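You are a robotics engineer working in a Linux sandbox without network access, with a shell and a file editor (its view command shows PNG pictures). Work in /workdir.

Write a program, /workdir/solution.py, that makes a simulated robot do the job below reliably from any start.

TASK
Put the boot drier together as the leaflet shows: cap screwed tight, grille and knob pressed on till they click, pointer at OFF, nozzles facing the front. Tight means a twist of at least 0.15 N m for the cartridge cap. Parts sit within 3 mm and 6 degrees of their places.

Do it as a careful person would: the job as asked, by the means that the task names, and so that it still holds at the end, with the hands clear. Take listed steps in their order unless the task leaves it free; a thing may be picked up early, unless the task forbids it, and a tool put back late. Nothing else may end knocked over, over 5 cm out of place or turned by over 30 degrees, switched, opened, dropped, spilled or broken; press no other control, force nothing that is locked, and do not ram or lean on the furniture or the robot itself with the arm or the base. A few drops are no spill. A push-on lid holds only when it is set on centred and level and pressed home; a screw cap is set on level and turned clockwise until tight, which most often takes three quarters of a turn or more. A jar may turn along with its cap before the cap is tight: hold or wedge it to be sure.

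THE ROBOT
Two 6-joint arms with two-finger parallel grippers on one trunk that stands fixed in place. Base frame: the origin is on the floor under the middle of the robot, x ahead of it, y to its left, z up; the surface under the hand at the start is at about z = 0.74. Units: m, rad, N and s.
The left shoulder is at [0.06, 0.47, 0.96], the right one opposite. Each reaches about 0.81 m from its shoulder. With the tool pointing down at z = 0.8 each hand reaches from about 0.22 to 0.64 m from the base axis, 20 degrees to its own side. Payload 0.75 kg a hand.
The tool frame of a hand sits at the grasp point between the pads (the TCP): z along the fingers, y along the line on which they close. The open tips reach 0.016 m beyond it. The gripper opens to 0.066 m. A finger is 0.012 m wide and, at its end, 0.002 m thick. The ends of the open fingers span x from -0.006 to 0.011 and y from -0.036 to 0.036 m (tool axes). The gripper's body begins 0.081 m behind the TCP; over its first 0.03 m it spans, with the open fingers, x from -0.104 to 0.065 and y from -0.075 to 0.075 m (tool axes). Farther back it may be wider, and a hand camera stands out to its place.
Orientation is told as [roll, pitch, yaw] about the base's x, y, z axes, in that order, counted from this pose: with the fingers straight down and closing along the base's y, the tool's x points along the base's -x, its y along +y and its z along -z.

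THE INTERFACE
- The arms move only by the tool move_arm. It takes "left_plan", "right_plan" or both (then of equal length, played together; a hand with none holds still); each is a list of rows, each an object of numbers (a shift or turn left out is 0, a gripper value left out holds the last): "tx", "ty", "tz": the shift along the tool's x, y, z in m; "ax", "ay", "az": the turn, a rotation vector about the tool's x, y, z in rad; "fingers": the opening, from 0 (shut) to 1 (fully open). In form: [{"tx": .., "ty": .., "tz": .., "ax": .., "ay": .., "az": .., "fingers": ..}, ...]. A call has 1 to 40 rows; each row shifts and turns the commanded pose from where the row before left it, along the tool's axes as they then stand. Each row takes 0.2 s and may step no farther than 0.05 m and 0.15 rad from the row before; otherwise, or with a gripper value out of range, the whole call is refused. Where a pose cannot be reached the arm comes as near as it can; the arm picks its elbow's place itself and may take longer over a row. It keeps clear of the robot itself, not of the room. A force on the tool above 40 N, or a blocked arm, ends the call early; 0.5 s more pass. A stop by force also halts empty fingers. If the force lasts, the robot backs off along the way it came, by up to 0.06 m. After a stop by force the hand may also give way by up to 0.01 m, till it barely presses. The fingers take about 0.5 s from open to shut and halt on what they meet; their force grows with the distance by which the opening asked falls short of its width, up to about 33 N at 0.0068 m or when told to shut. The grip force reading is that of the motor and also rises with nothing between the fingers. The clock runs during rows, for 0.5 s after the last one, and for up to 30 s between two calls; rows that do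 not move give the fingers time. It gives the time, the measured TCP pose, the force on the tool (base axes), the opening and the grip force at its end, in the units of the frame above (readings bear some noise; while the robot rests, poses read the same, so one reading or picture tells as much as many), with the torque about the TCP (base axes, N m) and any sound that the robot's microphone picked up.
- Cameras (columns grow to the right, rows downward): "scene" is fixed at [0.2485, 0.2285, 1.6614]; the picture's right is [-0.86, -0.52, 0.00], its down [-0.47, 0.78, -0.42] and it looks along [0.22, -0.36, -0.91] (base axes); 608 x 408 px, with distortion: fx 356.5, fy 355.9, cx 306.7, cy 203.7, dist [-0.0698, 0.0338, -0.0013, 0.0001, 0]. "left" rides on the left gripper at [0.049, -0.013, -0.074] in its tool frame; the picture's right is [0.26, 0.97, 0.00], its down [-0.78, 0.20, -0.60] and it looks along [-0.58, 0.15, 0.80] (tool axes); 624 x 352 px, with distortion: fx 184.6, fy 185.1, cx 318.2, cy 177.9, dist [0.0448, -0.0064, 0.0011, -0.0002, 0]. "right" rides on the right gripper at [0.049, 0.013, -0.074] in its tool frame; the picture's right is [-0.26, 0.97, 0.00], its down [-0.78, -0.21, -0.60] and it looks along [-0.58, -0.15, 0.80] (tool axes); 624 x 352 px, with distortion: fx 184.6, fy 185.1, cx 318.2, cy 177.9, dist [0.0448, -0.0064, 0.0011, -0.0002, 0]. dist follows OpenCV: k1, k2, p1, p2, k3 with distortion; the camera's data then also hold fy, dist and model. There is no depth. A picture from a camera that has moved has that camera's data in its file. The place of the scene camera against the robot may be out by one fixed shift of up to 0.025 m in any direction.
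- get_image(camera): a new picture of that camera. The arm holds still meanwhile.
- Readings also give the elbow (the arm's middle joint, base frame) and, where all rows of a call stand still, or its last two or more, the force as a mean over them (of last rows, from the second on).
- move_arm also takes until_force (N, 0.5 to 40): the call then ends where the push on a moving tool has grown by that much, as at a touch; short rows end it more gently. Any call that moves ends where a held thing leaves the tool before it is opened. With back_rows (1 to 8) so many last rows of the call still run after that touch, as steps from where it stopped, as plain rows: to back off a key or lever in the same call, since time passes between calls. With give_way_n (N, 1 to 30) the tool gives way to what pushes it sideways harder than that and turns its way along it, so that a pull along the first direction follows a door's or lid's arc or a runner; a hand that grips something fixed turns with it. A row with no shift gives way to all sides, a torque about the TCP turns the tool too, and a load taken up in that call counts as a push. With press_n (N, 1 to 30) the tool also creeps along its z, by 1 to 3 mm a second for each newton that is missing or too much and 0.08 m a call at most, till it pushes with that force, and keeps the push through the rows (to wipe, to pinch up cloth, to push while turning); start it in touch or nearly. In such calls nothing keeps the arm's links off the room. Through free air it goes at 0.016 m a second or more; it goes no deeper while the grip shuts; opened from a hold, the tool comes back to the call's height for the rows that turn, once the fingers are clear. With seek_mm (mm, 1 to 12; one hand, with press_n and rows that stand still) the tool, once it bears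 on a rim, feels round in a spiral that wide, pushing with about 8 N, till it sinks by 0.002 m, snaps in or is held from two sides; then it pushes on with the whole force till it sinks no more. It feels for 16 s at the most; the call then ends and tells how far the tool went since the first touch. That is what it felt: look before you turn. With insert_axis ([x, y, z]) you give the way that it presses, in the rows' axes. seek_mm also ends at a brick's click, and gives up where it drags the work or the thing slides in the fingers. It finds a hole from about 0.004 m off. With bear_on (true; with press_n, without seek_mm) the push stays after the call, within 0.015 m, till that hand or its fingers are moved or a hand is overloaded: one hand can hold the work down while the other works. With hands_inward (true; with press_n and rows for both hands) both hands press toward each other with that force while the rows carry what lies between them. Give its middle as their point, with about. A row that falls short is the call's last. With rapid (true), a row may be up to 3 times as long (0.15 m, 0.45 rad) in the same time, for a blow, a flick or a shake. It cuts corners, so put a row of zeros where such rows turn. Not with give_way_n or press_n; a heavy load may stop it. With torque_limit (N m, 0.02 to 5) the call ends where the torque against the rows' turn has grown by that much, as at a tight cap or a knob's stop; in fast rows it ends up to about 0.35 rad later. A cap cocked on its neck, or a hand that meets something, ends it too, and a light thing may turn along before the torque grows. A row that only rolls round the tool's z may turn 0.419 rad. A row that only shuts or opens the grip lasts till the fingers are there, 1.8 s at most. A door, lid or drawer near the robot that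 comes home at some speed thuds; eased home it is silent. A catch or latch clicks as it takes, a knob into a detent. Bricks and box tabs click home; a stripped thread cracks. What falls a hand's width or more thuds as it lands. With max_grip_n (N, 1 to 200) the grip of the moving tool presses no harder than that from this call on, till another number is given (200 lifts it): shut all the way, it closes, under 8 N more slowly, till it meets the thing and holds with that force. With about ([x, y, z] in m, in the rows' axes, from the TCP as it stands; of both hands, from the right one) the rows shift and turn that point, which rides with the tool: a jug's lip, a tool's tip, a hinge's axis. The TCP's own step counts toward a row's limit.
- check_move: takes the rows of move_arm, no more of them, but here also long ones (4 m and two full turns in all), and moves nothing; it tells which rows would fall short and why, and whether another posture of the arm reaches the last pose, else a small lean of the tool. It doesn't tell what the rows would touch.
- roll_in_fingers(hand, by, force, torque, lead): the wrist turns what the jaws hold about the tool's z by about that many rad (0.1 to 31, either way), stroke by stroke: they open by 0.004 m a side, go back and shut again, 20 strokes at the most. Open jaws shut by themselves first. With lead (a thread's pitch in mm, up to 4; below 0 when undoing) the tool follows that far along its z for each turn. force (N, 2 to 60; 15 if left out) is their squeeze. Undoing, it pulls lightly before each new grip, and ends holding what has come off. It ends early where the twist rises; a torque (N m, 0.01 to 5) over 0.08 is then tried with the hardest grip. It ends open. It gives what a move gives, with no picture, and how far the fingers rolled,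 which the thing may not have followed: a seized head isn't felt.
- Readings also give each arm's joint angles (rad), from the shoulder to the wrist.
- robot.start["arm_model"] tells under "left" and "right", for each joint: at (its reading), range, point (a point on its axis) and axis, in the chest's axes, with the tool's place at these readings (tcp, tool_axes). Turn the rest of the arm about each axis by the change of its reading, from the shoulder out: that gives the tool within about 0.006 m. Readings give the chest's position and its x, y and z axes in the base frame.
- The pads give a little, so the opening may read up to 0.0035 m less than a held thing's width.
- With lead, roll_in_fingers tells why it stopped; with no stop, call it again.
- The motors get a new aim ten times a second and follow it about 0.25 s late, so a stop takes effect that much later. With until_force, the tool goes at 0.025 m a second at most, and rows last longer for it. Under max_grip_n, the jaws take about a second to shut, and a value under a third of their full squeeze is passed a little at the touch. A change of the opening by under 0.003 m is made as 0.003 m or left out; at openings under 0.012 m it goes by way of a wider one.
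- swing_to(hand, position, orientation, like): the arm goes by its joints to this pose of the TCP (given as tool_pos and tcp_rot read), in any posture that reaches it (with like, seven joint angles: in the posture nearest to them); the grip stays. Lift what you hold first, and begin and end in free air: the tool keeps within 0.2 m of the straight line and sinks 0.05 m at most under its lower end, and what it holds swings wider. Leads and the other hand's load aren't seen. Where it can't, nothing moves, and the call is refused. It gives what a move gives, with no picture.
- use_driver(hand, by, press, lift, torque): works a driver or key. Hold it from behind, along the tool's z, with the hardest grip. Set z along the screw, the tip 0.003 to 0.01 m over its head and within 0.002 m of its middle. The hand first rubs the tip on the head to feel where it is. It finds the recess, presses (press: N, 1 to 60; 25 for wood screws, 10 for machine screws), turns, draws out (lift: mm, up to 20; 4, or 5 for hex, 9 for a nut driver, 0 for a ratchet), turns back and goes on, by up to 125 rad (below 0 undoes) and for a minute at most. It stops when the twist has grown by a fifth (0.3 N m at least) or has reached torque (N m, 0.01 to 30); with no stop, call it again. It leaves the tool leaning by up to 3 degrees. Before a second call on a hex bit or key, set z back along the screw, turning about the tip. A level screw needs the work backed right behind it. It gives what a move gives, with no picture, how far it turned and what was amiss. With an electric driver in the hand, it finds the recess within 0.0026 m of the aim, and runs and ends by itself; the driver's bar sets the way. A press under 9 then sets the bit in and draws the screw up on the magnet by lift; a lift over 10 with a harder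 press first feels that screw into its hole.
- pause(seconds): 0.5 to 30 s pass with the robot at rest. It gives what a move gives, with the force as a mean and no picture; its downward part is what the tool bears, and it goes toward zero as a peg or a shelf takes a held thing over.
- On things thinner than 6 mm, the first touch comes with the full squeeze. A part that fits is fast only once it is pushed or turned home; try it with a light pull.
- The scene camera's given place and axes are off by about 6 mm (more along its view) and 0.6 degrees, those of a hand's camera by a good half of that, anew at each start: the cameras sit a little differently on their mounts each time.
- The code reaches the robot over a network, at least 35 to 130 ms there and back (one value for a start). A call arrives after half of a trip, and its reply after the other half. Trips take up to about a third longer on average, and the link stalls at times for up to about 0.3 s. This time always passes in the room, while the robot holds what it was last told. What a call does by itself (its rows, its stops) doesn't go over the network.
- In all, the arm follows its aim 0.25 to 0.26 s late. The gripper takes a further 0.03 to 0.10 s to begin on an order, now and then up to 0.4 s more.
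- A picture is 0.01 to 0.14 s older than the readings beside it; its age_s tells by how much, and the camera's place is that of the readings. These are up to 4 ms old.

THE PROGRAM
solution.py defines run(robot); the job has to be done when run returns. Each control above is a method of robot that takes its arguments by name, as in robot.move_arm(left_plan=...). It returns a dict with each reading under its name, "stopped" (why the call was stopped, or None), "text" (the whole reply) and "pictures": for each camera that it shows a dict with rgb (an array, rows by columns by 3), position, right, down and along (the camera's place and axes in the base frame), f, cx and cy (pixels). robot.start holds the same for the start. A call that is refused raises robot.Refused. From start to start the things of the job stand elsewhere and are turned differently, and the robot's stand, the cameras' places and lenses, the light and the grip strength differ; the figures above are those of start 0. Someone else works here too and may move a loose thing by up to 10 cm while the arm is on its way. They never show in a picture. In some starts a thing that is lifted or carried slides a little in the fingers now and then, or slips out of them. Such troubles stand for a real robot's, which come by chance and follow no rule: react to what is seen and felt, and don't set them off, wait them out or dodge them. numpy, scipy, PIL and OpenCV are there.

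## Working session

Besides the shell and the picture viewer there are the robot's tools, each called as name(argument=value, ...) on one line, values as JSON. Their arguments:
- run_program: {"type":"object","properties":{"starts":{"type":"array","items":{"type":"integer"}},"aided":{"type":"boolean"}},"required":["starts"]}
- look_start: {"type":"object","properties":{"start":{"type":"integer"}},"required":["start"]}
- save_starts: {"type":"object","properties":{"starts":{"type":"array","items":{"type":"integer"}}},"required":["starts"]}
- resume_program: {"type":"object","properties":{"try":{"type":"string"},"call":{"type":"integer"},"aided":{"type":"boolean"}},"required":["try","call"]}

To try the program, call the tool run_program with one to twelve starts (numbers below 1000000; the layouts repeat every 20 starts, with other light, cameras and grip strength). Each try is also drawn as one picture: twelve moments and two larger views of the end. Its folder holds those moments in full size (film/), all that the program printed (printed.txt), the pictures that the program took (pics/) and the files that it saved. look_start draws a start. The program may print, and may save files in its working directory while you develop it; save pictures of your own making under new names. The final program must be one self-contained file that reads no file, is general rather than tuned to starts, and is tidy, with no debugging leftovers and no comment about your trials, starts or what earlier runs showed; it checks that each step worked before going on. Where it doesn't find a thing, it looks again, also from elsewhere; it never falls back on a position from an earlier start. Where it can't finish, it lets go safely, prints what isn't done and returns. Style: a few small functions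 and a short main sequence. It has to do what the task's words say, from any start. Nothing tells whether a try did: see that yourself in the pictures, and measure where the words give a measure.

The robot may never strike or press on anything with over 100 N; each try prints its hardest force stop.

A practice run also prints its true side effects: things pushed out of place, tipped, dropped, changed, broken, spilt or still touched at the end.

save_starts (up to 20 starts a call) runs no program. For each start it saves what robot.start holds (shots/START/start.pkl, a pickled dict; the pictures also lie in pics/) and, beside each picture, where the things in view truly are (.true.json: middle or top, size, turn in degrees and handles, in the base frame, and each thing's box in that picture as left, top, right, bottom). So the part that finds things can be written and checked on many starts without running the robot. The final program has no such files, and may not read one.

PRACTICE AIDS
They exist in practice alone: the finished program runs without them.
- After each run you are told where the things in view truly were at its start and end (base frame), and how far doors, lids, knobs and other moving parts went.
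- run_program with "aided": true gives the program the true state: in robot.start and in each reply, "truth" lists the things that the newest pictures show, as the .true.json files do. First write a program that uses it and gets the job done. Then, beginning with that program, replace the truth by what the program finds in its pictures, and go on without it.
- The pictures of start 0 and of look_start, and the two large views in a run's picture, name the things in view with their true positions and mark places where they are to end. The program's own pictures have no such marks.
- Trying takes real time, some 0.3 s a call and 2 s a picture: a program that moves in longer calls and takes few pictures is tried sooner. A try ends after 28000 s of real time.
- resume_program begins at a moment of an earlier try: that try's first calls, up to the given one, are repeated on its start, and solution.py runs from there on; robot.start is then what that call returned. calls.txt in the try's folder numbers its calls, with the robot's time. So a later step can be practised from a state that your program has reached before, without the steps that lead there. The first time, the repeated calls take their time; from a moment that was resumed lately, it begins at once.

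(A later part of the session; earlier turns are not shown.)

View /workdir/v/a.png

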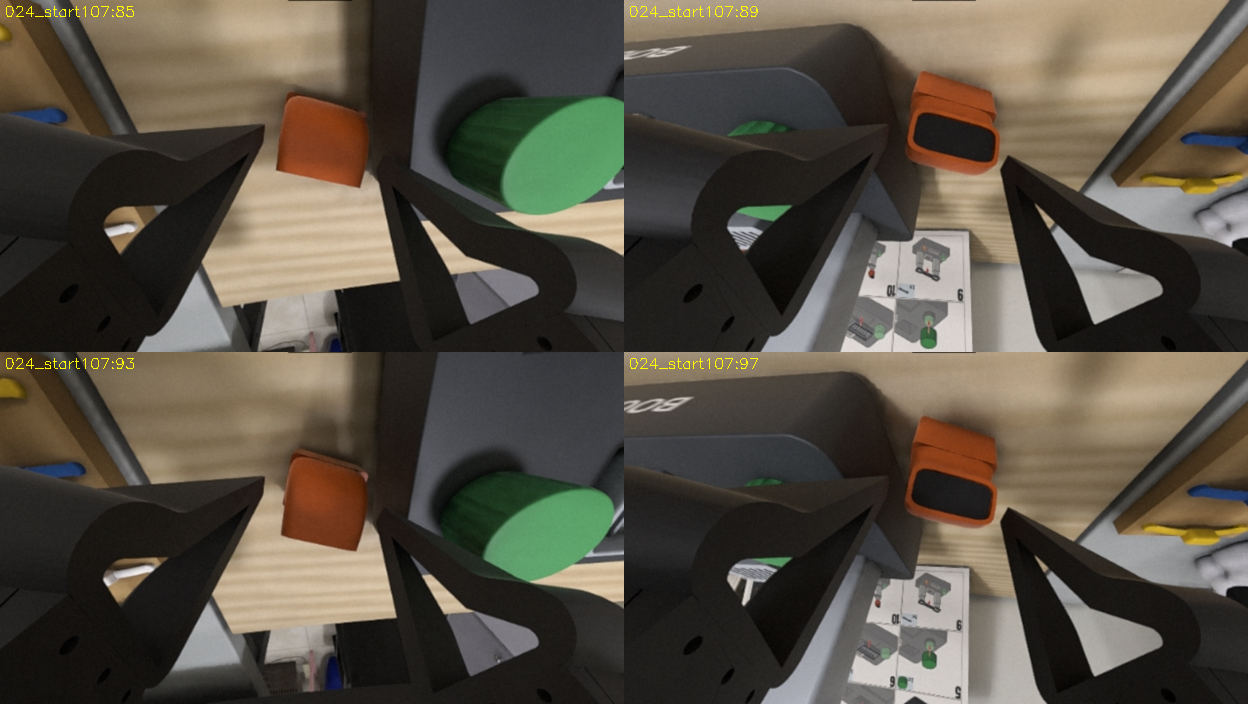

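```bash
cd /workdir; for f in $(grep -l -E "not in the fingers|SLID|left the tool" runs/*/log.txt); do echo "== $f"; grep -B3 -A2 -E "not in the fingers" $f | cut -c1-140 | sed 's/  */ /g'; grep "SLID" $f | cut -c1-140 | sed 's/  */ /g'; done; ls runs/*/log.txt | wc -l
```

```text
== runs/019_start63/log.txt
 46 held 0.53 262 [ 0.7 0.1 -2. 0.2 -0.2 0.3] slid 0.89 265 [-1.5 0. -1.9 -0.2 -0.2 -0.1] !SLID #4
267 held 0.51 526 [-0.3 0.1 -1. -0.2 0.3 -0.2] slid 0.64 509 [ 0.6 -0. -3.2 0. 0.5 0.2] !SLID #54
370 held 0.36 410 [-0.3 0.3 -1.4 0.8 1.6 0.3] slid 0.63 391 [ 1.2 0. -3.8 -0.5 -0.3 0.4] !SLID #82
== runs/019_start78/log.txt
302 at 0 [-1. 0.9 0.1]
303 shut 4.4 of 5.0
305 [move_arm] stopped in row 5 (left hand): the held thing left the tool; the commanded pose is now the measured one
305 >>> Trying again: the brace is not in the fingers
310 find brace 0.70 [ 13.5 -154.2 0.3 177.4]
310 brace right angle 90 w 5 h 7 aside 0 ahead 104 lean 0 open 21 cost 3.3 to [280. 20. 0. -90.]
132 held 0.72 144 [-0. 0. 0.1 -0.1 0. -0.1] slid 0.78 142 [ 0.3 0.3 0.2 -1.4 1.7 -0.1] !SLID #27
243 held 0.42 495 [ 0. 0.1 -0.8 0.1 0.2 0.2] slid 0.60 479 [ 0.2 0.1 -3.7 0.1 -0. -0. ] !SLID #49
325 held 0.37 588 [-1.6 0.5 -0.4 -0.4 -0.1 0.6] slid 0.64 609 [ 0.5 -0.1 -6.5 1.5 3.4 0. ] !SLID #69
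345 held 0.46 630 [ 0.5 0.1 -1.6 0.2 -0.6 0.4] slid 0.65 670 [-0.1 -0.1 -3.7 0.3 0.5 0.3] !SLID #75
== runs/019_start79/log.txt
482 held 0.53 147 [-0.5 -0.2 -0.2 -0.1 0.1 0. ] slid 0.61 233 [ 2.5 0. 6.5 -0.4 -9.1 0.4] !SLID #108
491 held 0.29 197 [-0.6 -0.2 -0.4 -0.4 0.6 -0.9] slid 0.71 289 [-3. -0.1 -5.6 -0.7 -2.2 0.1] !SLID #109
== runs/020_start66/log.txt
411 held 0.27 436 [-0.3 0.3 -0.1 0.1 0.2 0.5] slid 0.66 407 [-0.3 0. 1.1 -0.8 10.7 0.2] !SLID #98
== runs/020_start67/log.txt
239 held 0.53 157 [-0.9 0. 1.5 0.3 0.4 5.8] slid 0.81 157 [ 0. -0. 0.5 0.5 7.3 -0.8] !SLID #48
339 held 0.30 440 [ 0.5 -0.6 -0. -0.9 -0.3 -0.7] slid 0.66 410 [ 1.8 -0.1 -4.4 0. -4.3 -0. ] !SLID #75
== runs/020_start68/log.txt
207 held 0.39 142 [-0.3 0.6 0.7 -0.1 0.4 1.9] slid 0.80 145 [-0.1 -0.1 1.2 0.5 21.4 -6.9] !SLID #42
357 held 0.62 186 [-1.2 0.2 -1.5 -0.5 0.8 -0.2] slid 0.80 184 [-0.6 -0.1 -3.4 -0.6 3.2 -0.4] !SLID #85
== runs/020_start69/log.txt
== runs/020_start71/log.txt
168 at 0 [-0.8 0. 0.7]
169 shut 48.6 of 50.0
171 [move_arm] stopped in row 11 (right hand): the held thing left the tool; the commanded pose is now the measured one
171 >>> Trying again: the drip catcher is not in the fingers
175 find drip catcher 0.67 [208.3 -9.7 -0.3 154.7]
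175 drip catcher right angle 0 w 50 h 13 aside 0 ahead 0 lean -15 open 66 cost 0.5 to [ 0. -40. 53.5 -0. ]
== runs/023_start80/log.txt
252 held 0.37 499 [ 0.2 0.2 -0.2 0.3 0. 1.4] slid 0.64 451 [ 1.1 0.1 -8.5 0.3 0.1 -0.1] !SLID #54
350 held 0.51 415 [-0.3 0.1 0.2 -0. -0.2 -0.4] slid 0.64 405 [ 0.6 -0.1 -1. -0.2 -2.7 -0.5] !SLID #81
== runs/023_start86/log.txt
322 held 0.40 546 [ 0.4 -0.1 0.2 0.7 0.2 -0.6] slid 0.65 598 [ 0.2 -0.1 -0. 0.4 -9.5 -0.4] !SLID #74
== runs/023_start89/log.txt
315 held 0.37 417 [ 1.1 0.3 0.9 -0.1 -1.8 -0.3] slid 0.71 389 [ 2.4 -0.2 -2.7 -0.3 -3.1 -0.4] !SLID #70
361 held 0.53 307 [-0. -0. -0.1 -0. 0.1 0.1] slid 0.66 222 [-3.4 0.5 -2.9 -0.4 7.8 -0.4] !SLID #84
371 held 0.64 185 [ 0.2 -0.1 0.5 -0. 0.3 0.1] slid 0.74 309 [ 2.4 -0.5 4.8 0.5 -3.9 0.3] !SLID #85
== runs/023_start93/log.txt
 85 held 0.51 601 [ 0.6 0.4 -0.3 -0. 2.2 -0.6] slid 0.87 577 [-1.8 0.1 -2.7 -0.1 -6.5 0.2] !SLID #14
261 held 0.52 390 [ 0.7 -0.1 -1.1 0.2 0.3 -0.6] slid 0.73 384 [-0.5 -0. -5.1 0.2 -0.5 0.1] !SLID #52
322 held 0.60 571 [ 0.3 1.3 -0.7 -0.3 0.1 1.7] slid 0.73 566 [ 0.7 0. -3.8 -0.2 3.5 0.3] !SLID #67
== runs/023_start94/log.txt
 72 held 0.46 608 [ 0.6 0.5 -0.9 -0.1 0.6 0.9] slid 0.90 588 [ 0.7 0. -3.1 -0. 6.2 -0.5] !SLID #11
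296 held 0.23 390 [-1.8 0.3 -1.3 0.1 -0.7 -2.3] slid 0.45 486 [-3.4 0.4 -4.8 -1.5 11.8 -0.2] !SLID #65
316 held 0.51 512 [ 0.7 0.1 -0.9 -0.8 0. -0.1] slid 0.60 493 [-0.1 -0. -4.4 -0.7 -0.4 -0.1] !SLID #71
318 held 0.57 484 [-0.1 0.1 -2.4 -0.2 -1. 0.1] slid 0.65 484 [-0.1 0.1 -3.5 -0.2 0.1 0. ] !SLID #72
410 held 0.65 212 [-0.9 0.7 0.2 0.9 1. 0. ] slid 0.71 213 [ 0. 0. -0. 0. -0.1 -0.2] !SLID #96
== runs/024_start101/log.txt
309 held 0.61 538 [ 0.2 0. -1.1 -0. -1.1 0.8] slid 0.72 541 [-0.1 -0.2 0.3 -1.4 -0.9 0.5] !SLID #71
== runs/024_start103/log.txt
 68 held 0.57 377 [ 0.7 0.4 -0. 0.5 0.3 -0.4] slid 0.75 381 [-1.9 0.3 0. 0.4 0.6 -0.4] !SLID #11
== runs/024_start107/log.txt
 90 held 0.61 586 [ 1.4 -0.1 -2.4 -0.4 -2.6 -0.5] slid 0.85 604 [ 1.9 0. 0.4 0.1 -0.6 0.1] !SLID #17
319 held 0.57 662 [-0.8 0.2 -1.4 0.1 -1.2 -0.2] slid 0.71 644 [-1.1 0.1 -3. 0.3 0. -0.3] !SLID #71
437 held 0.48 292 [ 0.7 0.5 -1.6 0.2 0.1 -0.3] slid 0.72 273 [-1.5 -0.2 -5.1 -0.1 2.9 0.7] !SLID #104
== runs/024_start108/log.txt
280 held 0.54 356 [0.2 0.4 0.7 0.1 0.5 0. ] slid 0.69 345 [ 0.4 0.1 -5.2 0.3 0.4 0.1] !SLID #60
== runs/024_start111/log.txt
208 held 0.51 153 [-0.7 -0.3 0.7 -0.1 0.2 3.7] slid 0.75 146 [-0.2 -0. 0.9 -1. 8.6 1.2] !SLID #42
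== runs/024_start112/log.txt
296 at 0 [ 0.5 -0.9 0.4]
297 shut 4.2 of 5.0
299 [move_arm] stopped in row 5 (left hand): the held thing left the tool; the commanded pose is now the measured one
299 >>> Trying again: the brace is not in the fingers
304 find brace 0.62 [ 40.6 -151. 0.5 2.2]
304 brace right angle 270 w 5 h 7 aside 0 ahead 104 lean 8 open 21 cost 4.3 to [ 180. -120. 0. 22.5]
275 held 0.54 431 [ 0. 0.2 -0.7 0.1 0.9 -0.1] slid 0.71 420 [-0. 0.1 -3.6 0.1 0.7 -0.1] !SLID #58
== runs/024_start114/log.txt
 95 held 0.68 94 [-0.2 0.6 0.5 -0.4 1.3 0. ] slid 0.79 95 [-0.6 0.5 1.1 -0.6 2.3 0. ] !SLID #19
278 held 0.34 454 [-1.7 -0.3 -0.5 -0.2 -1.3 -1. ] slid 0.73 465 [-1.5 0. 0.7 -2. 1.1 0.5] !SLID #64
== runs/024_start115/log.txt
346 held 0.57 424 [ 0.2 1.1 -0.4 1.2 1. 1. ] slid 0.65 421 [ 1.4 0.3 0.1 0.3 -0.5 0.4] !SLID #78
== runs/024_start118/log.txt
 46 held 0.54 242 [ 1.5 0.1 -1.5 -0.2 1. 0.2] slid 0.77 232 [ 0.3 -0.1 -4.5 -0.6 9.1 -0.2] !SLID #4
38
```

```bash
cd /workdir && ls && wc -l src/*.py && cat dev.py && cat ed.py && cat dbg.py
```

```text
b1.py
b2.py
b3.py
cal0.py
cal1.pkl
dbg.py
dev.py
e1.py
e10.py
e11.py
e12.py
e13.py
e14.py
e2.py
e3.py
e4.py
e5.py
e6.py
e7.py
e8.py
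e9.py
ed.py
f1.py
f2.py
f3.py
fit.py
geo.py
k1.py
k2.py
k3.py
k4.py
kin.py
lg.py
lib0.py
masks0.pkl
mount.pkl
o1.txt
o2.txt
p1.py
p2.py
pics
plot.py
pm.py
res.py
res0.pkl
res1.pkl
res2.pkl
runs
sheet.py
shots
solution.py
src
src_v1
src_v2
start0
sv.py
t1.py
t10.py
t11.py
t12.py
t13.py
t14.py
t15.py
t16.py
t17.py
t18.py
t19.py
t2.py
t20.py
t21.py
t22.py
t23.py
t24.py
t25.py
t26.py
t27.py
t28.py
t29.py
t3.py
t30.py
t31.py
t4.py
t5.py
t6.py
t7.py
t8.py
t9.py
truth.py
v
views0.pkl
x0.py
x1.py
x2.py
   82 src/a_geo.py
  134 src/b_shapes.py
  189 src/c_view.py
   42 src/d_kin.py
  151 src/e_arm.py
  112 src/f_parts.py
  278 src/g_plan.py
  161 src/h_find.py
  439 src/i_job.py
 1588 total
import pickle,time,sys,glob,json,os,re
MODS=['a_geo','b_shapes','c_view','d_kin','e_arm','f_parts','g_plan','h_find','i_job']
def load(g,n=99):
    g['LOG']=lambda *a,**k:None
    for m in MODS[:n]:
        if os.path.exists(f'/workdir/src/{m}.py'): exec(compile(open(f'/workdir/src/{m}.py').read(),f'/workdir/src/{m}.py','exec'),g)
    g['np'].set_printoptions(precision=4,suppress=True,linewidth=170)
def build(n,extra):
    s=''.join(open(f'/workdir/src/{m}.py').read().rstrip('\n')+'\n\n' for m in MODS[:n])
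    if not extra:s=''.join(l for l in s.splitlines(True) if not l.rstrip().endswith('#D')).rstrip('\n')+'\n'
    for e in extra: s+='\n'+open('/workdir/'+e).read()
    open('/workdir/solution.py','w').write(s)
if __name__=='__main__': build(int(sys.argv[1]),sys.argv[2:])
def sub(f,a,b):
    f=f if '.' in f else [x for x in __import__('glob').glob('/workdir/src/*.py') if x.split('/')[-1][0]==f][0]
    s=open(f).read();assert s.count(a)==1,(f,a,s.count(a));open(f,'w').write(s.replace(a,b))
def block(f,a,b,new):
    f=f if '.' in f else [x for x in __import__('glob').glob('/workdir/src/*.py') if x.split('/')[-1][0]==f][0]
    s=open(f).read();i=s.index(a);j=s.index(b,i) if b else len(s);open(f,'w').write(s[:i]+new+s[j:])
import pickle,time
CALLS=[0];PICS=[];TEXT=[];TRUE={};T0=time.time()
np.set_printoptions(precision=1,suppress=True,linewidth=170)
def fm(T):x=untwist(T);return np.r_[x[:3]*1000,x[3:]/DEG].round(1)
def LOG(*a,pic=None):
    if pic:
        v,p,T,tag=pic;PICS.append(dict(tag=tag,name=p.name,pic=v.picture,cam=v.camera,fingers=v.fingers,T=T,call=CALLS[0]));a+=('#%d'%(len(PICS)-1),)
    TEXT.append('%3d '%CALLS[0]+' '.join(map(str,a)))
def DUMP(arms,scene):
    open('log.txt','w').write('\n'.join(TEXT)+'\n')
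    st=[{k:v for k,v in a.__dict__.items() if k in('mount','offsets','tweak','eye','wood','hand','shoulder')} for a in arms]
    pickle.dump(PICS,open('log.pkl','wb'));pickle.dump((st,scene.drier,scene.leaflet,scene.stand,START),open('state.pkl','wb'))
    pickle.dump(SNAPS,open('snap.pkl','wb'))
    print('calls',CALLS[0],'real %.0f s'%(time.time()-T0),'cpu %.0f'%time.process_time(),'MB',__import__('resource').getrusage(0).ru_maxrss//1024)
START=[];SNAPS={}
def SNAP(arms,scene):
    A=[{k:v for k,v in a.__dict__.items() if k not in('robot','reply','part','grip')} for a in arms]
    for a,d in zip(arms,A):d['part']=a.part and scene.parts.index(a.part);d['gripd']=a.grip and dict(a.grip.__dict__)
    SNAPS[CALLS[0]]=pickle.loads(pickle.dumps(dict(arms=A,scene={k:v for k,v in scene.__dict__.items() if k!='parts'},parts=[{k:getattr(p,k) for k in('pose','place','fitted','lost_at','failed')} for p in scene.parts])))
_print=print
def print(*a):_print(*a);TEXT.append('%3d >>> '%CALLS[0]+' '.join(map(str,a)))
class Spy:
    def __init__(s,r):s.r=r;s.start=r.start;s.Refused=r.Refused
    def __getattr__(s,n):
        def f(**kw):
            r=getattr(s.r,n)(**kw);CALLS[0]+=1
            if n!='get_image':
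                x=[l for l in r['text'].split('\n') if 'out of reach' in l or not l.startswith(('t:','left','right','chest','stops so far'))]
                if x:LOG('      [%s]'%n,' / '.join(x)[:300])
            return r
        return f
```

```bash
cd /workdir && cat src/a_geo.py src/b_shapes.py src/c_view.py
```

```text
"""Puts the boot drier together as its leaflet shows.

All places are in the drier's own frame as it stands at the start: x to its right, y to its
back, z up from the bench. Each arm is calibrated against the drier with its hand camera, and
every part is located by fitting a shape to the edges in that camera's pictures.
"""
import contextlib
import itertools

import cv2
import numpy as np
from scipy.optimize import least_squares
from scipy.spatial.transform import Rotation

MM = 0.001
DEG = np.pi / 180
UP = np.array([0.0, 0.0, 1.0])


class Trouble(Exception):
    """A step did not work out."""


# ---------------------------------------------------------------- poses

def rot(axis, angle):
    """Rotation matrix about axis 0, 1 or 2."""
    i, j = (axis + 1) % 3, (axis + 2) % 3
    R = np.eye(3)
    R[i, i] = R[j, j] = np.cos(angle)
    R[j, i] = np.sin(angle)
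    R[i, j] = -R[j, i]
    return R


def pose(p=(0, 0, 0), R=np.eye(3)):
    T = np.eye(4)
    T[:3, :3], T[:3, 3] = R, p
    return T


def flat(x, y, yaw=0.0, z=0.0):
    return pose((x, y, z), rot(2, yaw))


def inv(T):
    return pose(-T[:3, :3].T @ T[:3, 3], T[:3, :3].T)


def apply(T, points):
    return np.asarray(points) @ T[:3, :3].T + T[:3, 3]


def twist(x):
    """Pose from a shift and a rotation vector."""
    return pose(x[:3], Rotation.from_rotvec(x[3:]).as_matrix())


def untwist(T):
    return np.r_[T[:3, 3], Rotation.from_matrix(T[:3, :3]).as_rotvec()]


def raised(T, height):
    return pose(UP * height) @ T


def yaw_of(T):
    return np.arctan2(T[1, 0], T[0, 0])


def lattice(*axes):
    return np.stack(np.meshgrid(*axes, indexing="ij"), -1).reshape(-1, len(axes))


def span(reach, step):
    n = int(round(reach / step))
    return np.arange(-n, n + 1) * step


def norm(v):
    return np.linalg.norm(v, axis=-1)


# ---------------------------------------------------------------- shapes (drawn in mm)

NEVER, OUTLINE, RIDGE, VALLEY = range(4)  # when an edge shows in a picture
TOP = 60 * MM  # height of the drier's deck


def oblong(w, d, z, r=0, at=(0, 0)):
    """Ring of points round a rectangle with corners of radius r."""
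    points = []
    for k, (sx, sy) in enumerate([(1, 1), (-1, 1), (-1, -1), (1, -1)]):
        for a in (k + np.linspace(0, 1, 4 if r else 1)) * np.pi / 2:
            points.append((at[0] + sx * (w / 2 - r) + r * np.cos(a),
                           at[1] + sy * (d / 2 - r) + r * np.sin(a), z))
    return np.array(points)


def circle(r, z, at=(0, 0), n=24):
    a = np.arange(n) * 2 * np.pi / n
    return np.c_[at[0] + r * np.cos(a), at[1] + r * np.sin(a), np.full(n, z)]


def slanted(w, r, back, front):
    """Oblong ring whose back and front sides lie at the given (y, z)."""
    along = np.subtract(back, front)
    ring = oblong(w, norm(along), 0, r)
    return np.c_[ring[:, 0], np.add(back, front) / 2 + ring[:, 1:2] * along / norm(along)]


def skin(rings, kinds, closed=True):
    """Edges and triangles of the surface through the rings; kinds tells how each ring shows."""
    here = np.array(rings, float) * MM
    nxt = np.roll(here, -1, 1)
    face = np.cross(nxt[1:] - here[:-1], here[1:] - nxt[:-1])
    face /= norm(face)[..., None] + 1e-15
    m, n = here.shape[:2]
    edges, triangles = [], []
    for i, j in itertools.product(range(m), range(n)):
        edges.append((here[i, j], nxt[i, j], face[max(i - 1, 0), j], face[min(i, m - 2), j], kinds[i]))
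        if i < m - 1:
            a, b = face[i, j - 1], face[i, j]
            kind = OUTLINE if a @ b > 0.6 else VALLEY if a @ (nxt[i, j] - here[i, j]) > 0 else RIDGE
            edges.append((here[i, j], here[i + 1, j], a, b, kind))
            triangles += [(here[i, j], nxt[i, j], nxt[i + 1, j]), (here[i, j], nxt[i + 1, j], here[i + 1, j])]
    if closed:
        triangles += [(r[0], r[j], r[j + 1]) for r in (here[0], here[-1]) for j in range(1, n - 1)]
    return edges, triangles


def mark(points, closed=True):
    """A line that shows on a surface."""
    p = np.array(points, float) * MM
    return [(p[j], p[(j + 1) % len(p)], UP, UP, RIDGE) for j in range(len(p) - (not closed))], []


class Shape:
    def __init__(self, *pieces):
        edges = [e for piece in pieces for e in piece[0] if e[4] != NEVER]
        self.a, self.b, self.face_a, self.face_b, self.kind = map(np.array, zip(*edges))
        self.triangles = np.array([t for piece in pieces for t in piece[1]]).reshape(-1, 3, 3)

    def piece(self, T):
        """The shape at T, as a piece of a larger one."""
        turn = T[:3, :3].T
        edges = zip(apply(T, self.a), apply(T, self.b), self.face_a @ turn, self.face_b @ turn, self.kind)
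        return list(edges), list(apply(T, self.triangles))

    def samples(self, count):
        """Points spread evenly over the surface."""
        a, b, c = self.triangles.transpose(1, 0, 2)
        area, steps = np.cumsum(norm(np.cross(b - a, c - a))), np.arange(count)
        k = np.searchsorted(area, (steps + 0.5) / count * area[-1])
        u, v = np.sqrt((steps * 0.618 + 0.3) % 1)[:, None], ((steps * 0.414 + 0.2) % 1)[:, None]
        return (1 - u) * a[k] + u * (v * b[k] + (1 - v) * c[k])


def pit(w, d, depth, at, floor=VALLEY):
    return skin([oblong(w, d, 60, at=at), oblong(w, d, 60 - depth, at=at)], [RIDGE, floor], False)


def brace_ring(x):
    inner, outer = (44, 29.9), (53.7, 39.6)
    return skin([oblong(*outer, 0, 4, (x, 0)), oblong(*outer, 13.5, 4, (x, 0)),
                 oblong(*inner, 13.5, 0.1, (x, 0)), oblong(*inner, 0, 0.1, (x, 0))], [RIDGE] * 4, False)


def finger_marks(opening):
    """The fingers' sharp edges, in the tool frame."""
    def on(side, x, z, thick=0.0):
        return x, side * (opening / MM / 2 + 0.24 + 0.0963 * (16 - z) + thick), z
    lines = [[(-26.05, -50), (-2.5, 16.65), (7.01, 16.65)], [(-17.85, -55), (1.23, -1.29), (9.0, -40)],
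             [(7.01, 16.65, 3.08), (16.83, -30, 17.33)]]
    return Shape(*[mark([on(s, *p) for p in line], False) for s in (1, -1) for line in lines])


def finger_hulls(opening):
    """Triangles round both fingers with a little margin, in the tool frame."""
    cuts = [(18, -3.7, 8, -0.8, 4), (-30, -20, 18, 3.7, 23), (-42, -24, 29, 4.8, 33), (-68, -29, 35, 7, 40)]
    half = opening / MM / 2
    return Shape(*[skin([oblong(x1 - x0, y1 - y0, z, at=((x0 + x1) / 2, s * (half + (y0 + y1) / 2)))
                         for z, x0, x1, y0, y1 in cuts], [RIDGE] * 4) for s in (1, -1)]).triangles


NECK, SHAFT = (-97, -40), (97, -43.3)
BASE = Shape(
    skin([oblong(270, 160, 5, 12), oblong(270, 160, 60, 12)], [NEVER, RIDGE], False),
    pit(51.3, 37.2, 26, (80, 40.1), NEVER), pit(51.3, 37.2, 26, (-80, 40.1), NEVER),
    pit(57.2, 43.2, 9.5, (0, 40.1)), pit(101.8, 51.8, 6.2, (0, -40)),
    skin([circle(16, 60, NECK), circle(16, 69.8, NECK), circle(13, 69.8, NECK)], [NEVER, RIDGE, RIDGE], False),
    skin([circle(2.9, 60, SHAFT, 12), circle(2.9, 70, SHAFT, 12)], [NEVER, RIDGE]))
FILTER = Shape(skin([oblong(55.8, 42, 0), oblong(55.8, 42, 16.3)], [RIDGE, RIDGE]),
               skin([oblong(50.6, 35.8, 16.3), oblong(50.6, 35.8, 19.9)], [NEVER, RIDGE]))
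GRILLE = Shape(skin([oblong(65.2, 51.1, 0, 3.2), oblong(65.2, 51.1, 15, 3.2)], [RIDGE, RIDGE]),
               *[mark(oblong(3.3, 33.9, 15, at=(7.02 * k, 0))) for k in range(-3, 4)])
CARTRIDGE = Shape(skin([circle(12.45, 0), circle(12.45, 49.6)], [RIDGE, RIDGE]))
CAP = Shape(skin([circle(20.9, 0), circle(20.9, 26.9)], [RIDGE, RIDGE]))
CATCHER = Shape(skin([oblong(100, 49.8, 0, 3.4), oblong(100, 49.8, 17.3, 3.4), oblong(94.9, 44.7, 17.3, 2),
                      oblong(94.9, 44.7, 3, 2)], [RIDGE, RIDGE, RIDGE, VALLEY]))
KNOB = Shape(skin([circle(r, z, n=36) for r, z in ((16.85, 0), (16.85, 3.3), (14.7, 3.8), (15, 19.2))],
                  [RIDGE, OUTLINE, NEVER, RIDGE]), mark([(3.9, -0.3, 21), (0, 14.8, 21), (-3.9, -0.3, 21)]),
             skin([oblong(2.2, 1.6, z, at=(0, 15.5)) for z in (3.5, 19.6)], [NEVER, RIDGE]))
DUCT = Shape(skin([oblong(49.9, 35.8, 0, 3.2), oblong(49.9, 35.8, 125.2, 3.2)], [RIDGE, RIDGE]),
             skin([oblong(41.6, 27.5, 125.2), oblong(41.6, 27.5, 159.2), oblong(36.6, 22.7, 159.2)],
                  [VALLEY, RIDGE, RIDGE]))
BRACE = Shape(brace_ring(80), brace_ring(-80), skin([oblong(110, 21.5, 0), oblong(110, 21.5, 13.5)], [RIDGE, RIDGE]))
NOZZLE = Shape(skin([oblong(49.5, 34.8, 0, 2), oblong(49.5, 34.8, 22, 2)], [RIDGE, NEVER]),
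               skin([slanted(49.5, 7, (17.4, 22), (-17.4, 22)), slanted(47.1, 7, (16.2, 36), (-17.3, 28)),
                     slanted(45.3, 7, (10.5, 50), (-17, 34)), slanted(43.8, 7, (1, 61.2), (-18.5, 40)),
                     slanted(42.1, 7, (-15.2, 69.3), (-22.6, 47.1))], [NEVER] + [OUTLINE] * 3 + [RIDGE]),
               mark(slanted(37.7, 5.5, (-15.6, 66.8), (-22.1, 49.7))))
SLOPE = np.array([[1, 0, 0], [0, np.sin(20 * DEG), np.cos(20 * DEG)]])  # the leaflet leans back
LEAFLET = Shape(mark([(-211, 0), (211, 0), (211, 304), (-211, 304)] @ SLOPE),
                *[mark([(x, 8), (x, 276)] @ SLOPE, False) for x in (-100.5, 0, 100.5)],
                *[mark([(-201, s), (201, s)] @ SLOPE, False) for s in (101, 190, 276)])

# ---------------------------------------------------------------- seeing

NO_TRIANGLES = np.zeros((0, 3, 3))
GREY, GREEN, ORANGE = range(3)


def in_batches(function, rows, size):
    """The function of the rows, worked out a few rows at a time."""
    return np.concatenate([function(batch) for batch in np.array_split(rows, len(rows) // size + 1)])


def hidden(eye, points, triangles):
    """Which points lie behind any of the triangles, seen from the eye."""
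    a, b, c = (triangles[:, k] - eye for k in range(3))
    volume = np.einsum("ij,ij->i", a, np.cross(b, c))
    sides = [(np.cross(p, q) * np.sign(volume)[:, None]).T for p, q in ((a, b), (b, c), (c, a))]

    def blocked(rays):
        u, v, w = (rays @ side for side in sides)
        total = u + v + w
        within = np.minimum(np.minimum(u, v), w) > 1e-5 * total
        return (within & (np.abs(volume) < total * (1 - 1.2 * MM / norm(rays))[:, None])).any(1)
    return in_batches(blocked, points - eye, 50000 // (len(triangles) + 1) + 1)


def trust(contrast):
    return np.clip((contrast - 0.04) / 0.2, 0, 1)


class View:
    """A hand camera's picture, with the camera's pose and what the fingers hide."""

    def __init__(self, picture, camera, fingers=NO_TRIANGLES, wood=(0, 0)):
        self.picture, self.camera, self.fingers, self.wood = picture, camera, fingers, wood
        self.image = cv2.GaussianBlur(np.sqrt(np.asarray(picture["rgb"], np.float32) + 8), (0, 0), 0.6)
        self.size = np.array(self.image.shape[1::-1])
        self.focal = np.array([picture["f"], picture.get("fy", picture["f"])])
        self.centre = np.array([picture["cx"], picture["cy"]])
        self.distortion = np.array(picture.get("dist", np.zeros(5)), float)
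        self.maps = {}

    def pixels(self, points):
        p = apply(inv(self.camera), points)
        xy = p[..., :2] / np.maximum(p[..., 2:], 1e-4)
        x, y = xy[..., 0], xy[..., 1]
        k1, k2, p1, p2, k3 = self.distortion
        r2 = np.minimum(x * x + y * y, 4.5)
        gain = 1 + r2 * (k1 + r2 * (k2 + r2 * k3))
        return np.stack([x * gain + 2 * p1 * x * y + p2 * (r2 + 2 * x * x),
                         y * gain + 2 * p2 * x * y + p1 * (r2 + 2 * y * y)], -1) * self.focal + self.centre

    def sees(self, points, screens=NO_TRIANGLES):
        """Which points are in the picture and behind neither a finger nor a screen."""
        uv = self.pixels(points)
        seen = (uv > 3).all(-1) & (uv < self.size - 4).all(-1)
        screens = np.concatenate([screens, apply(self.camera, self.fingers)])
        seen[seen] = ~hidden(self.camera[:3, 3], points[seen], screens)
        return seen

    def lookup(self, image, points, layer=None):
        """The image's values where the points fall; its border stands for all outside."""
        uv = np.clip(np.rint(self.pixels(points)), 0, self.size - 1).astype(int)
        return image[uv[..., 1], uv[..., 0]] if layer is None else image[layer, uv[..., 1], uv[..., 0]]

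    def shows(self, triangles):
        """Map that is 1 where the picture shows any of the triangles (given in the camera's frame)."""
        w, h = self.size // 4
        uv = (lattice(np.arange(h), np.arange(w))[:, None, ::-1] + 0.5) * 4
        lens = np.array([[self.focal[0], 0, self.centre[0]], [0, self.focal[1], self.centre[1]], [0, 0, 1]])
        rays = np.c_[cv2.undistortPoints(uv, lens, self.distortion)[:, 0], np.ones(w * h)]
        covered = hidden(np.zeros(3), rays, triangles).reshape(h, w).astype(np.float32)
        return cv2.resize(covered, tuple(map(int, self.size)), interpolation=cv2.INTER_NEAREST)

    def clear(self):
        """Map that is 1 where the picture shows the room, and 0 on the fingers and its border."""
        if "clear" not in self.maps:
            self.maps["clear"] = np.pad(1 - self.shows(self.fingers)[1:-1, 1:-1], 1)
        return self.maps["clear"]

    def hue(self):
        """Maps of red against green and of green against blue, counted from the bench's wood."""
        return -np.diff(np.log(self.image), axis=2) * 2 - self.wood

    def colour_maps(self):
        """How much each pixel looks grey, green and orange, from -1 to 1."""
        if "colours" not in self.maps:
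            a, b = self.hue().transpose(2, 0, 1)
            likeness = [np.minimum(-b - 0.11, 0.1 - a) / 0.06, np.minimum(-a - 0.3, b + 0.05) / 0.1, (a - 0.22) / 0.08]
            self.maps["colours"] = (np.clip(likeness, -1, 1) * self.clear()).astype(np.float32).transpose(1, 2, 0)
        return self.maps["colours"]

    def edge_maps(self, blur):
        """For eight directions, how much each pixel looks like an edge that runs that way."""
        if blur not in self.maps:
            gx, gy = (cv2.Sobel(self.image, cv2.CV_32F, k, 1 - k) / 8 for k in (1, 0))
            xx, xy, yy = (gx * gx).mean(2), (gx * gy).mean(2), (gy * gy).mean(2)
            strength, angle = trust(np.sqrt(xx + yy)) * self.clear(), np.arctan2(2 * xy, xx - yy) / 2
            layers = [(strength * np.cos(angle - k * np.pi / 8) ** 8).astype(np.float32) for k in range(8)]
            self.maps[blur] = np.array([(cv2.GaussianBlur(m, (0, 0), blur) - cv2.GaussianBlur(m, (0, 0), 10)) * self.clear()
                                        for m in layers], np.float16)
        return self.maps[blur]

    def edge_points(self, shape, T, screens=NO_TRIANGLES, step=2.5, cull=True):
        """Points on the shape's edges that show, in its own frame, and their normals in the picture."""
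        to_eye = apply(inv(T), self.camera[:3, 3]) - (shape.a + shape.b) / 2
        one, other = ((face * to_eye).sum(1) > 0 for face in (shape.face_a, shape.face_b))
        shows = np.where(shape.kind == VALLEY, one & other, (shape.kind == RIDGE) | (one != other))
        a, along = shape.a[shows], (shape.b - shape.a)[shows]
        count = np.minimum(norm(self.pixels(apply(T, a + along)) - self.pixels(apply(T, a))), 400) / step
        ends = np.r_[0, np.cumsum(count)]
        marks = np.arange(0.5, ends[-1])
        k = np.searchsorted(ends, marks) - 1
        points, along = a[k] + along[k] * ((marks - ends[k]) / count[k])[:, None], along[k]
        placed, own = apply(T, points), apply(T, shape.triangles)
        keep = (self.sees(placed, np.concatenate([screens, own])) if cull
                else ~hidden(self.camera[:3, 3], placed, own))
        points, along = points[keep], along[keep]
        tangent = self.pixels(apply(T, points + 1e-3 * along)) - self.pixels(apply(T, points))
        return points, tangent[:, ::-1] * [-1, 1] / (norm(tangent)[:, None] + 1e-12)

    def edges_near(self, uv, normal, reach):
        """Distance along each normal to the likeliest edge within reach, and that edge's weight."""
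        s = np.arange(-reach - 1, reach + 1.01, 0.5)
        profile = 0
        for aside in (-1.2, 0, 1.2):
            at = uv[:, None] + normal[:, None] * s[:, None] + aside * (normal[:, None, ::-1] * [1, -1])
            profile += cv2.remap(self.image, at.astype(np.float32), None, cv2.INTER_CUBIC,
                                 borderMode=cv2.BORDER_REPLICATE) / 3
        slope = np.sqrt(((profile[:, 2:] - profile[:, :-2]) ** 2).mean(2))
        left, mid, right, s = slope[:, :-2], slope[:, 1:-1], slope[:, 2:], s[2:-2]
        merit = ((mid >= left) & (mid > right)) * np.sqrt(mid) * np.exp(-0.5 * (s / (0.7 * reach)) ** 2)
        best, found = (np.arange(len(uv)), merit.argmax(1)), merit.max(1) > 0
        nudge = 0.25 * (left - right)[best] / np.minimum((left - 2 * mid + right)[best], -1e-9)
        return (s[best[1]] + nudge) * found, trust(mid[best]) * found


class Fit:
    """A shape's pose fitted to a view, from a first guess.

    slack is how far the pose may plausibly lie from the expected one: three shifts and three
    turns along the axes of the frame pivot (given in the shape's frame).
    """

    def __init__(self, view, shape, guess, slack, screens=NO_TRIANGLES, reaches=(4, 3, 2, 2),
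                 pivot=np.eye(4), expected=None):
        home = (guess if expected is None else expected) @ pivot
        frame, prior = guess @ pivot, 1 / np.square(slack)
        self.pose, self.score, self.count, self.weight = guess, 0.0, 0, np.zeros((6, 6))
        for reach in reaches:
            points, normal = view.edge_points(shape, frame @ inv(pivot), screens)
            if len(points) < 12:
                return
            points = apply(inv(pivot), points)
            uv = view.pixels(apply(frame, points))
            distance, weight = view.edges_near(uv, normal, reach)
            moved = [view.pixels(apply(frame @ twist(x), points)) for x in np.eye(6) * 1e-5]
            slopes = ((moved - uv) * normal).sum(2).T / 1e-5
            off, step = untwist(inv(home) @ frame), np.zeros(6)
            for _ in range(5):
                w = weight / (1 + ((distance - slopes @ step) / (0.3 * reach)) ** 2) ** 2
                information = slopes.T @ (w[:, None] * slopes)
                step = np.linalg.solve(information + np.diag(prior), slopes.T @ (w * distance) - prior * off)
            frame = frame @ twist(step)
        self.pose, self.count, self.weight = frame @ inv(pivot), len(points), information
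        self.score = float((weight * np.exp(-0.5 * ((distance - slopes @ step) / 0.6) ** 2)).mean())


def likely_poses(views, shape, guesses, shifts, screens=NO_TRIANGLES, keep=4, blur=1.5, cull=True):
    """The guesses, each shifted in every given way, that best match the pictures' edges."""
    ranked = []
    for T in guesses:
        merit = np.zeros(len(shifts))
        for view in views:
            points, normal = view.edge_points(shape, T, screens, 4, cull)
            way = np.rint(np.arctan2(normal[:, 1], normal[:, 0]) * 8 / np.pi).astype(int) % 8
            maps, placed = view.edge_maps(blur), apply(T, points)
            merit += in_batches(lambda some: view.lookup(maps, placed + some[:, None], way).sum(1, float), shifts, 100)
        for _ in range(2):
            shift = shifts[merit.argmax()]
            ranked.append((merit.max(), pose(shift) @ T))
            merit[norm(shifts - shift) < 3.5 * MM] = -np.inf
    return [T for _, T in sorted(ranked, key=lambda r: -r[0])[:keep]]


def best_fit(view, shape, guesses, slack, screens=NO_TRIANGLES, **options):
    fits = [Fit(view, shape, T, slack, screens, **options) for T in guesses]
    return max(fits, key=lambda fit: fit.score * fit.count ** 0.5)
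```

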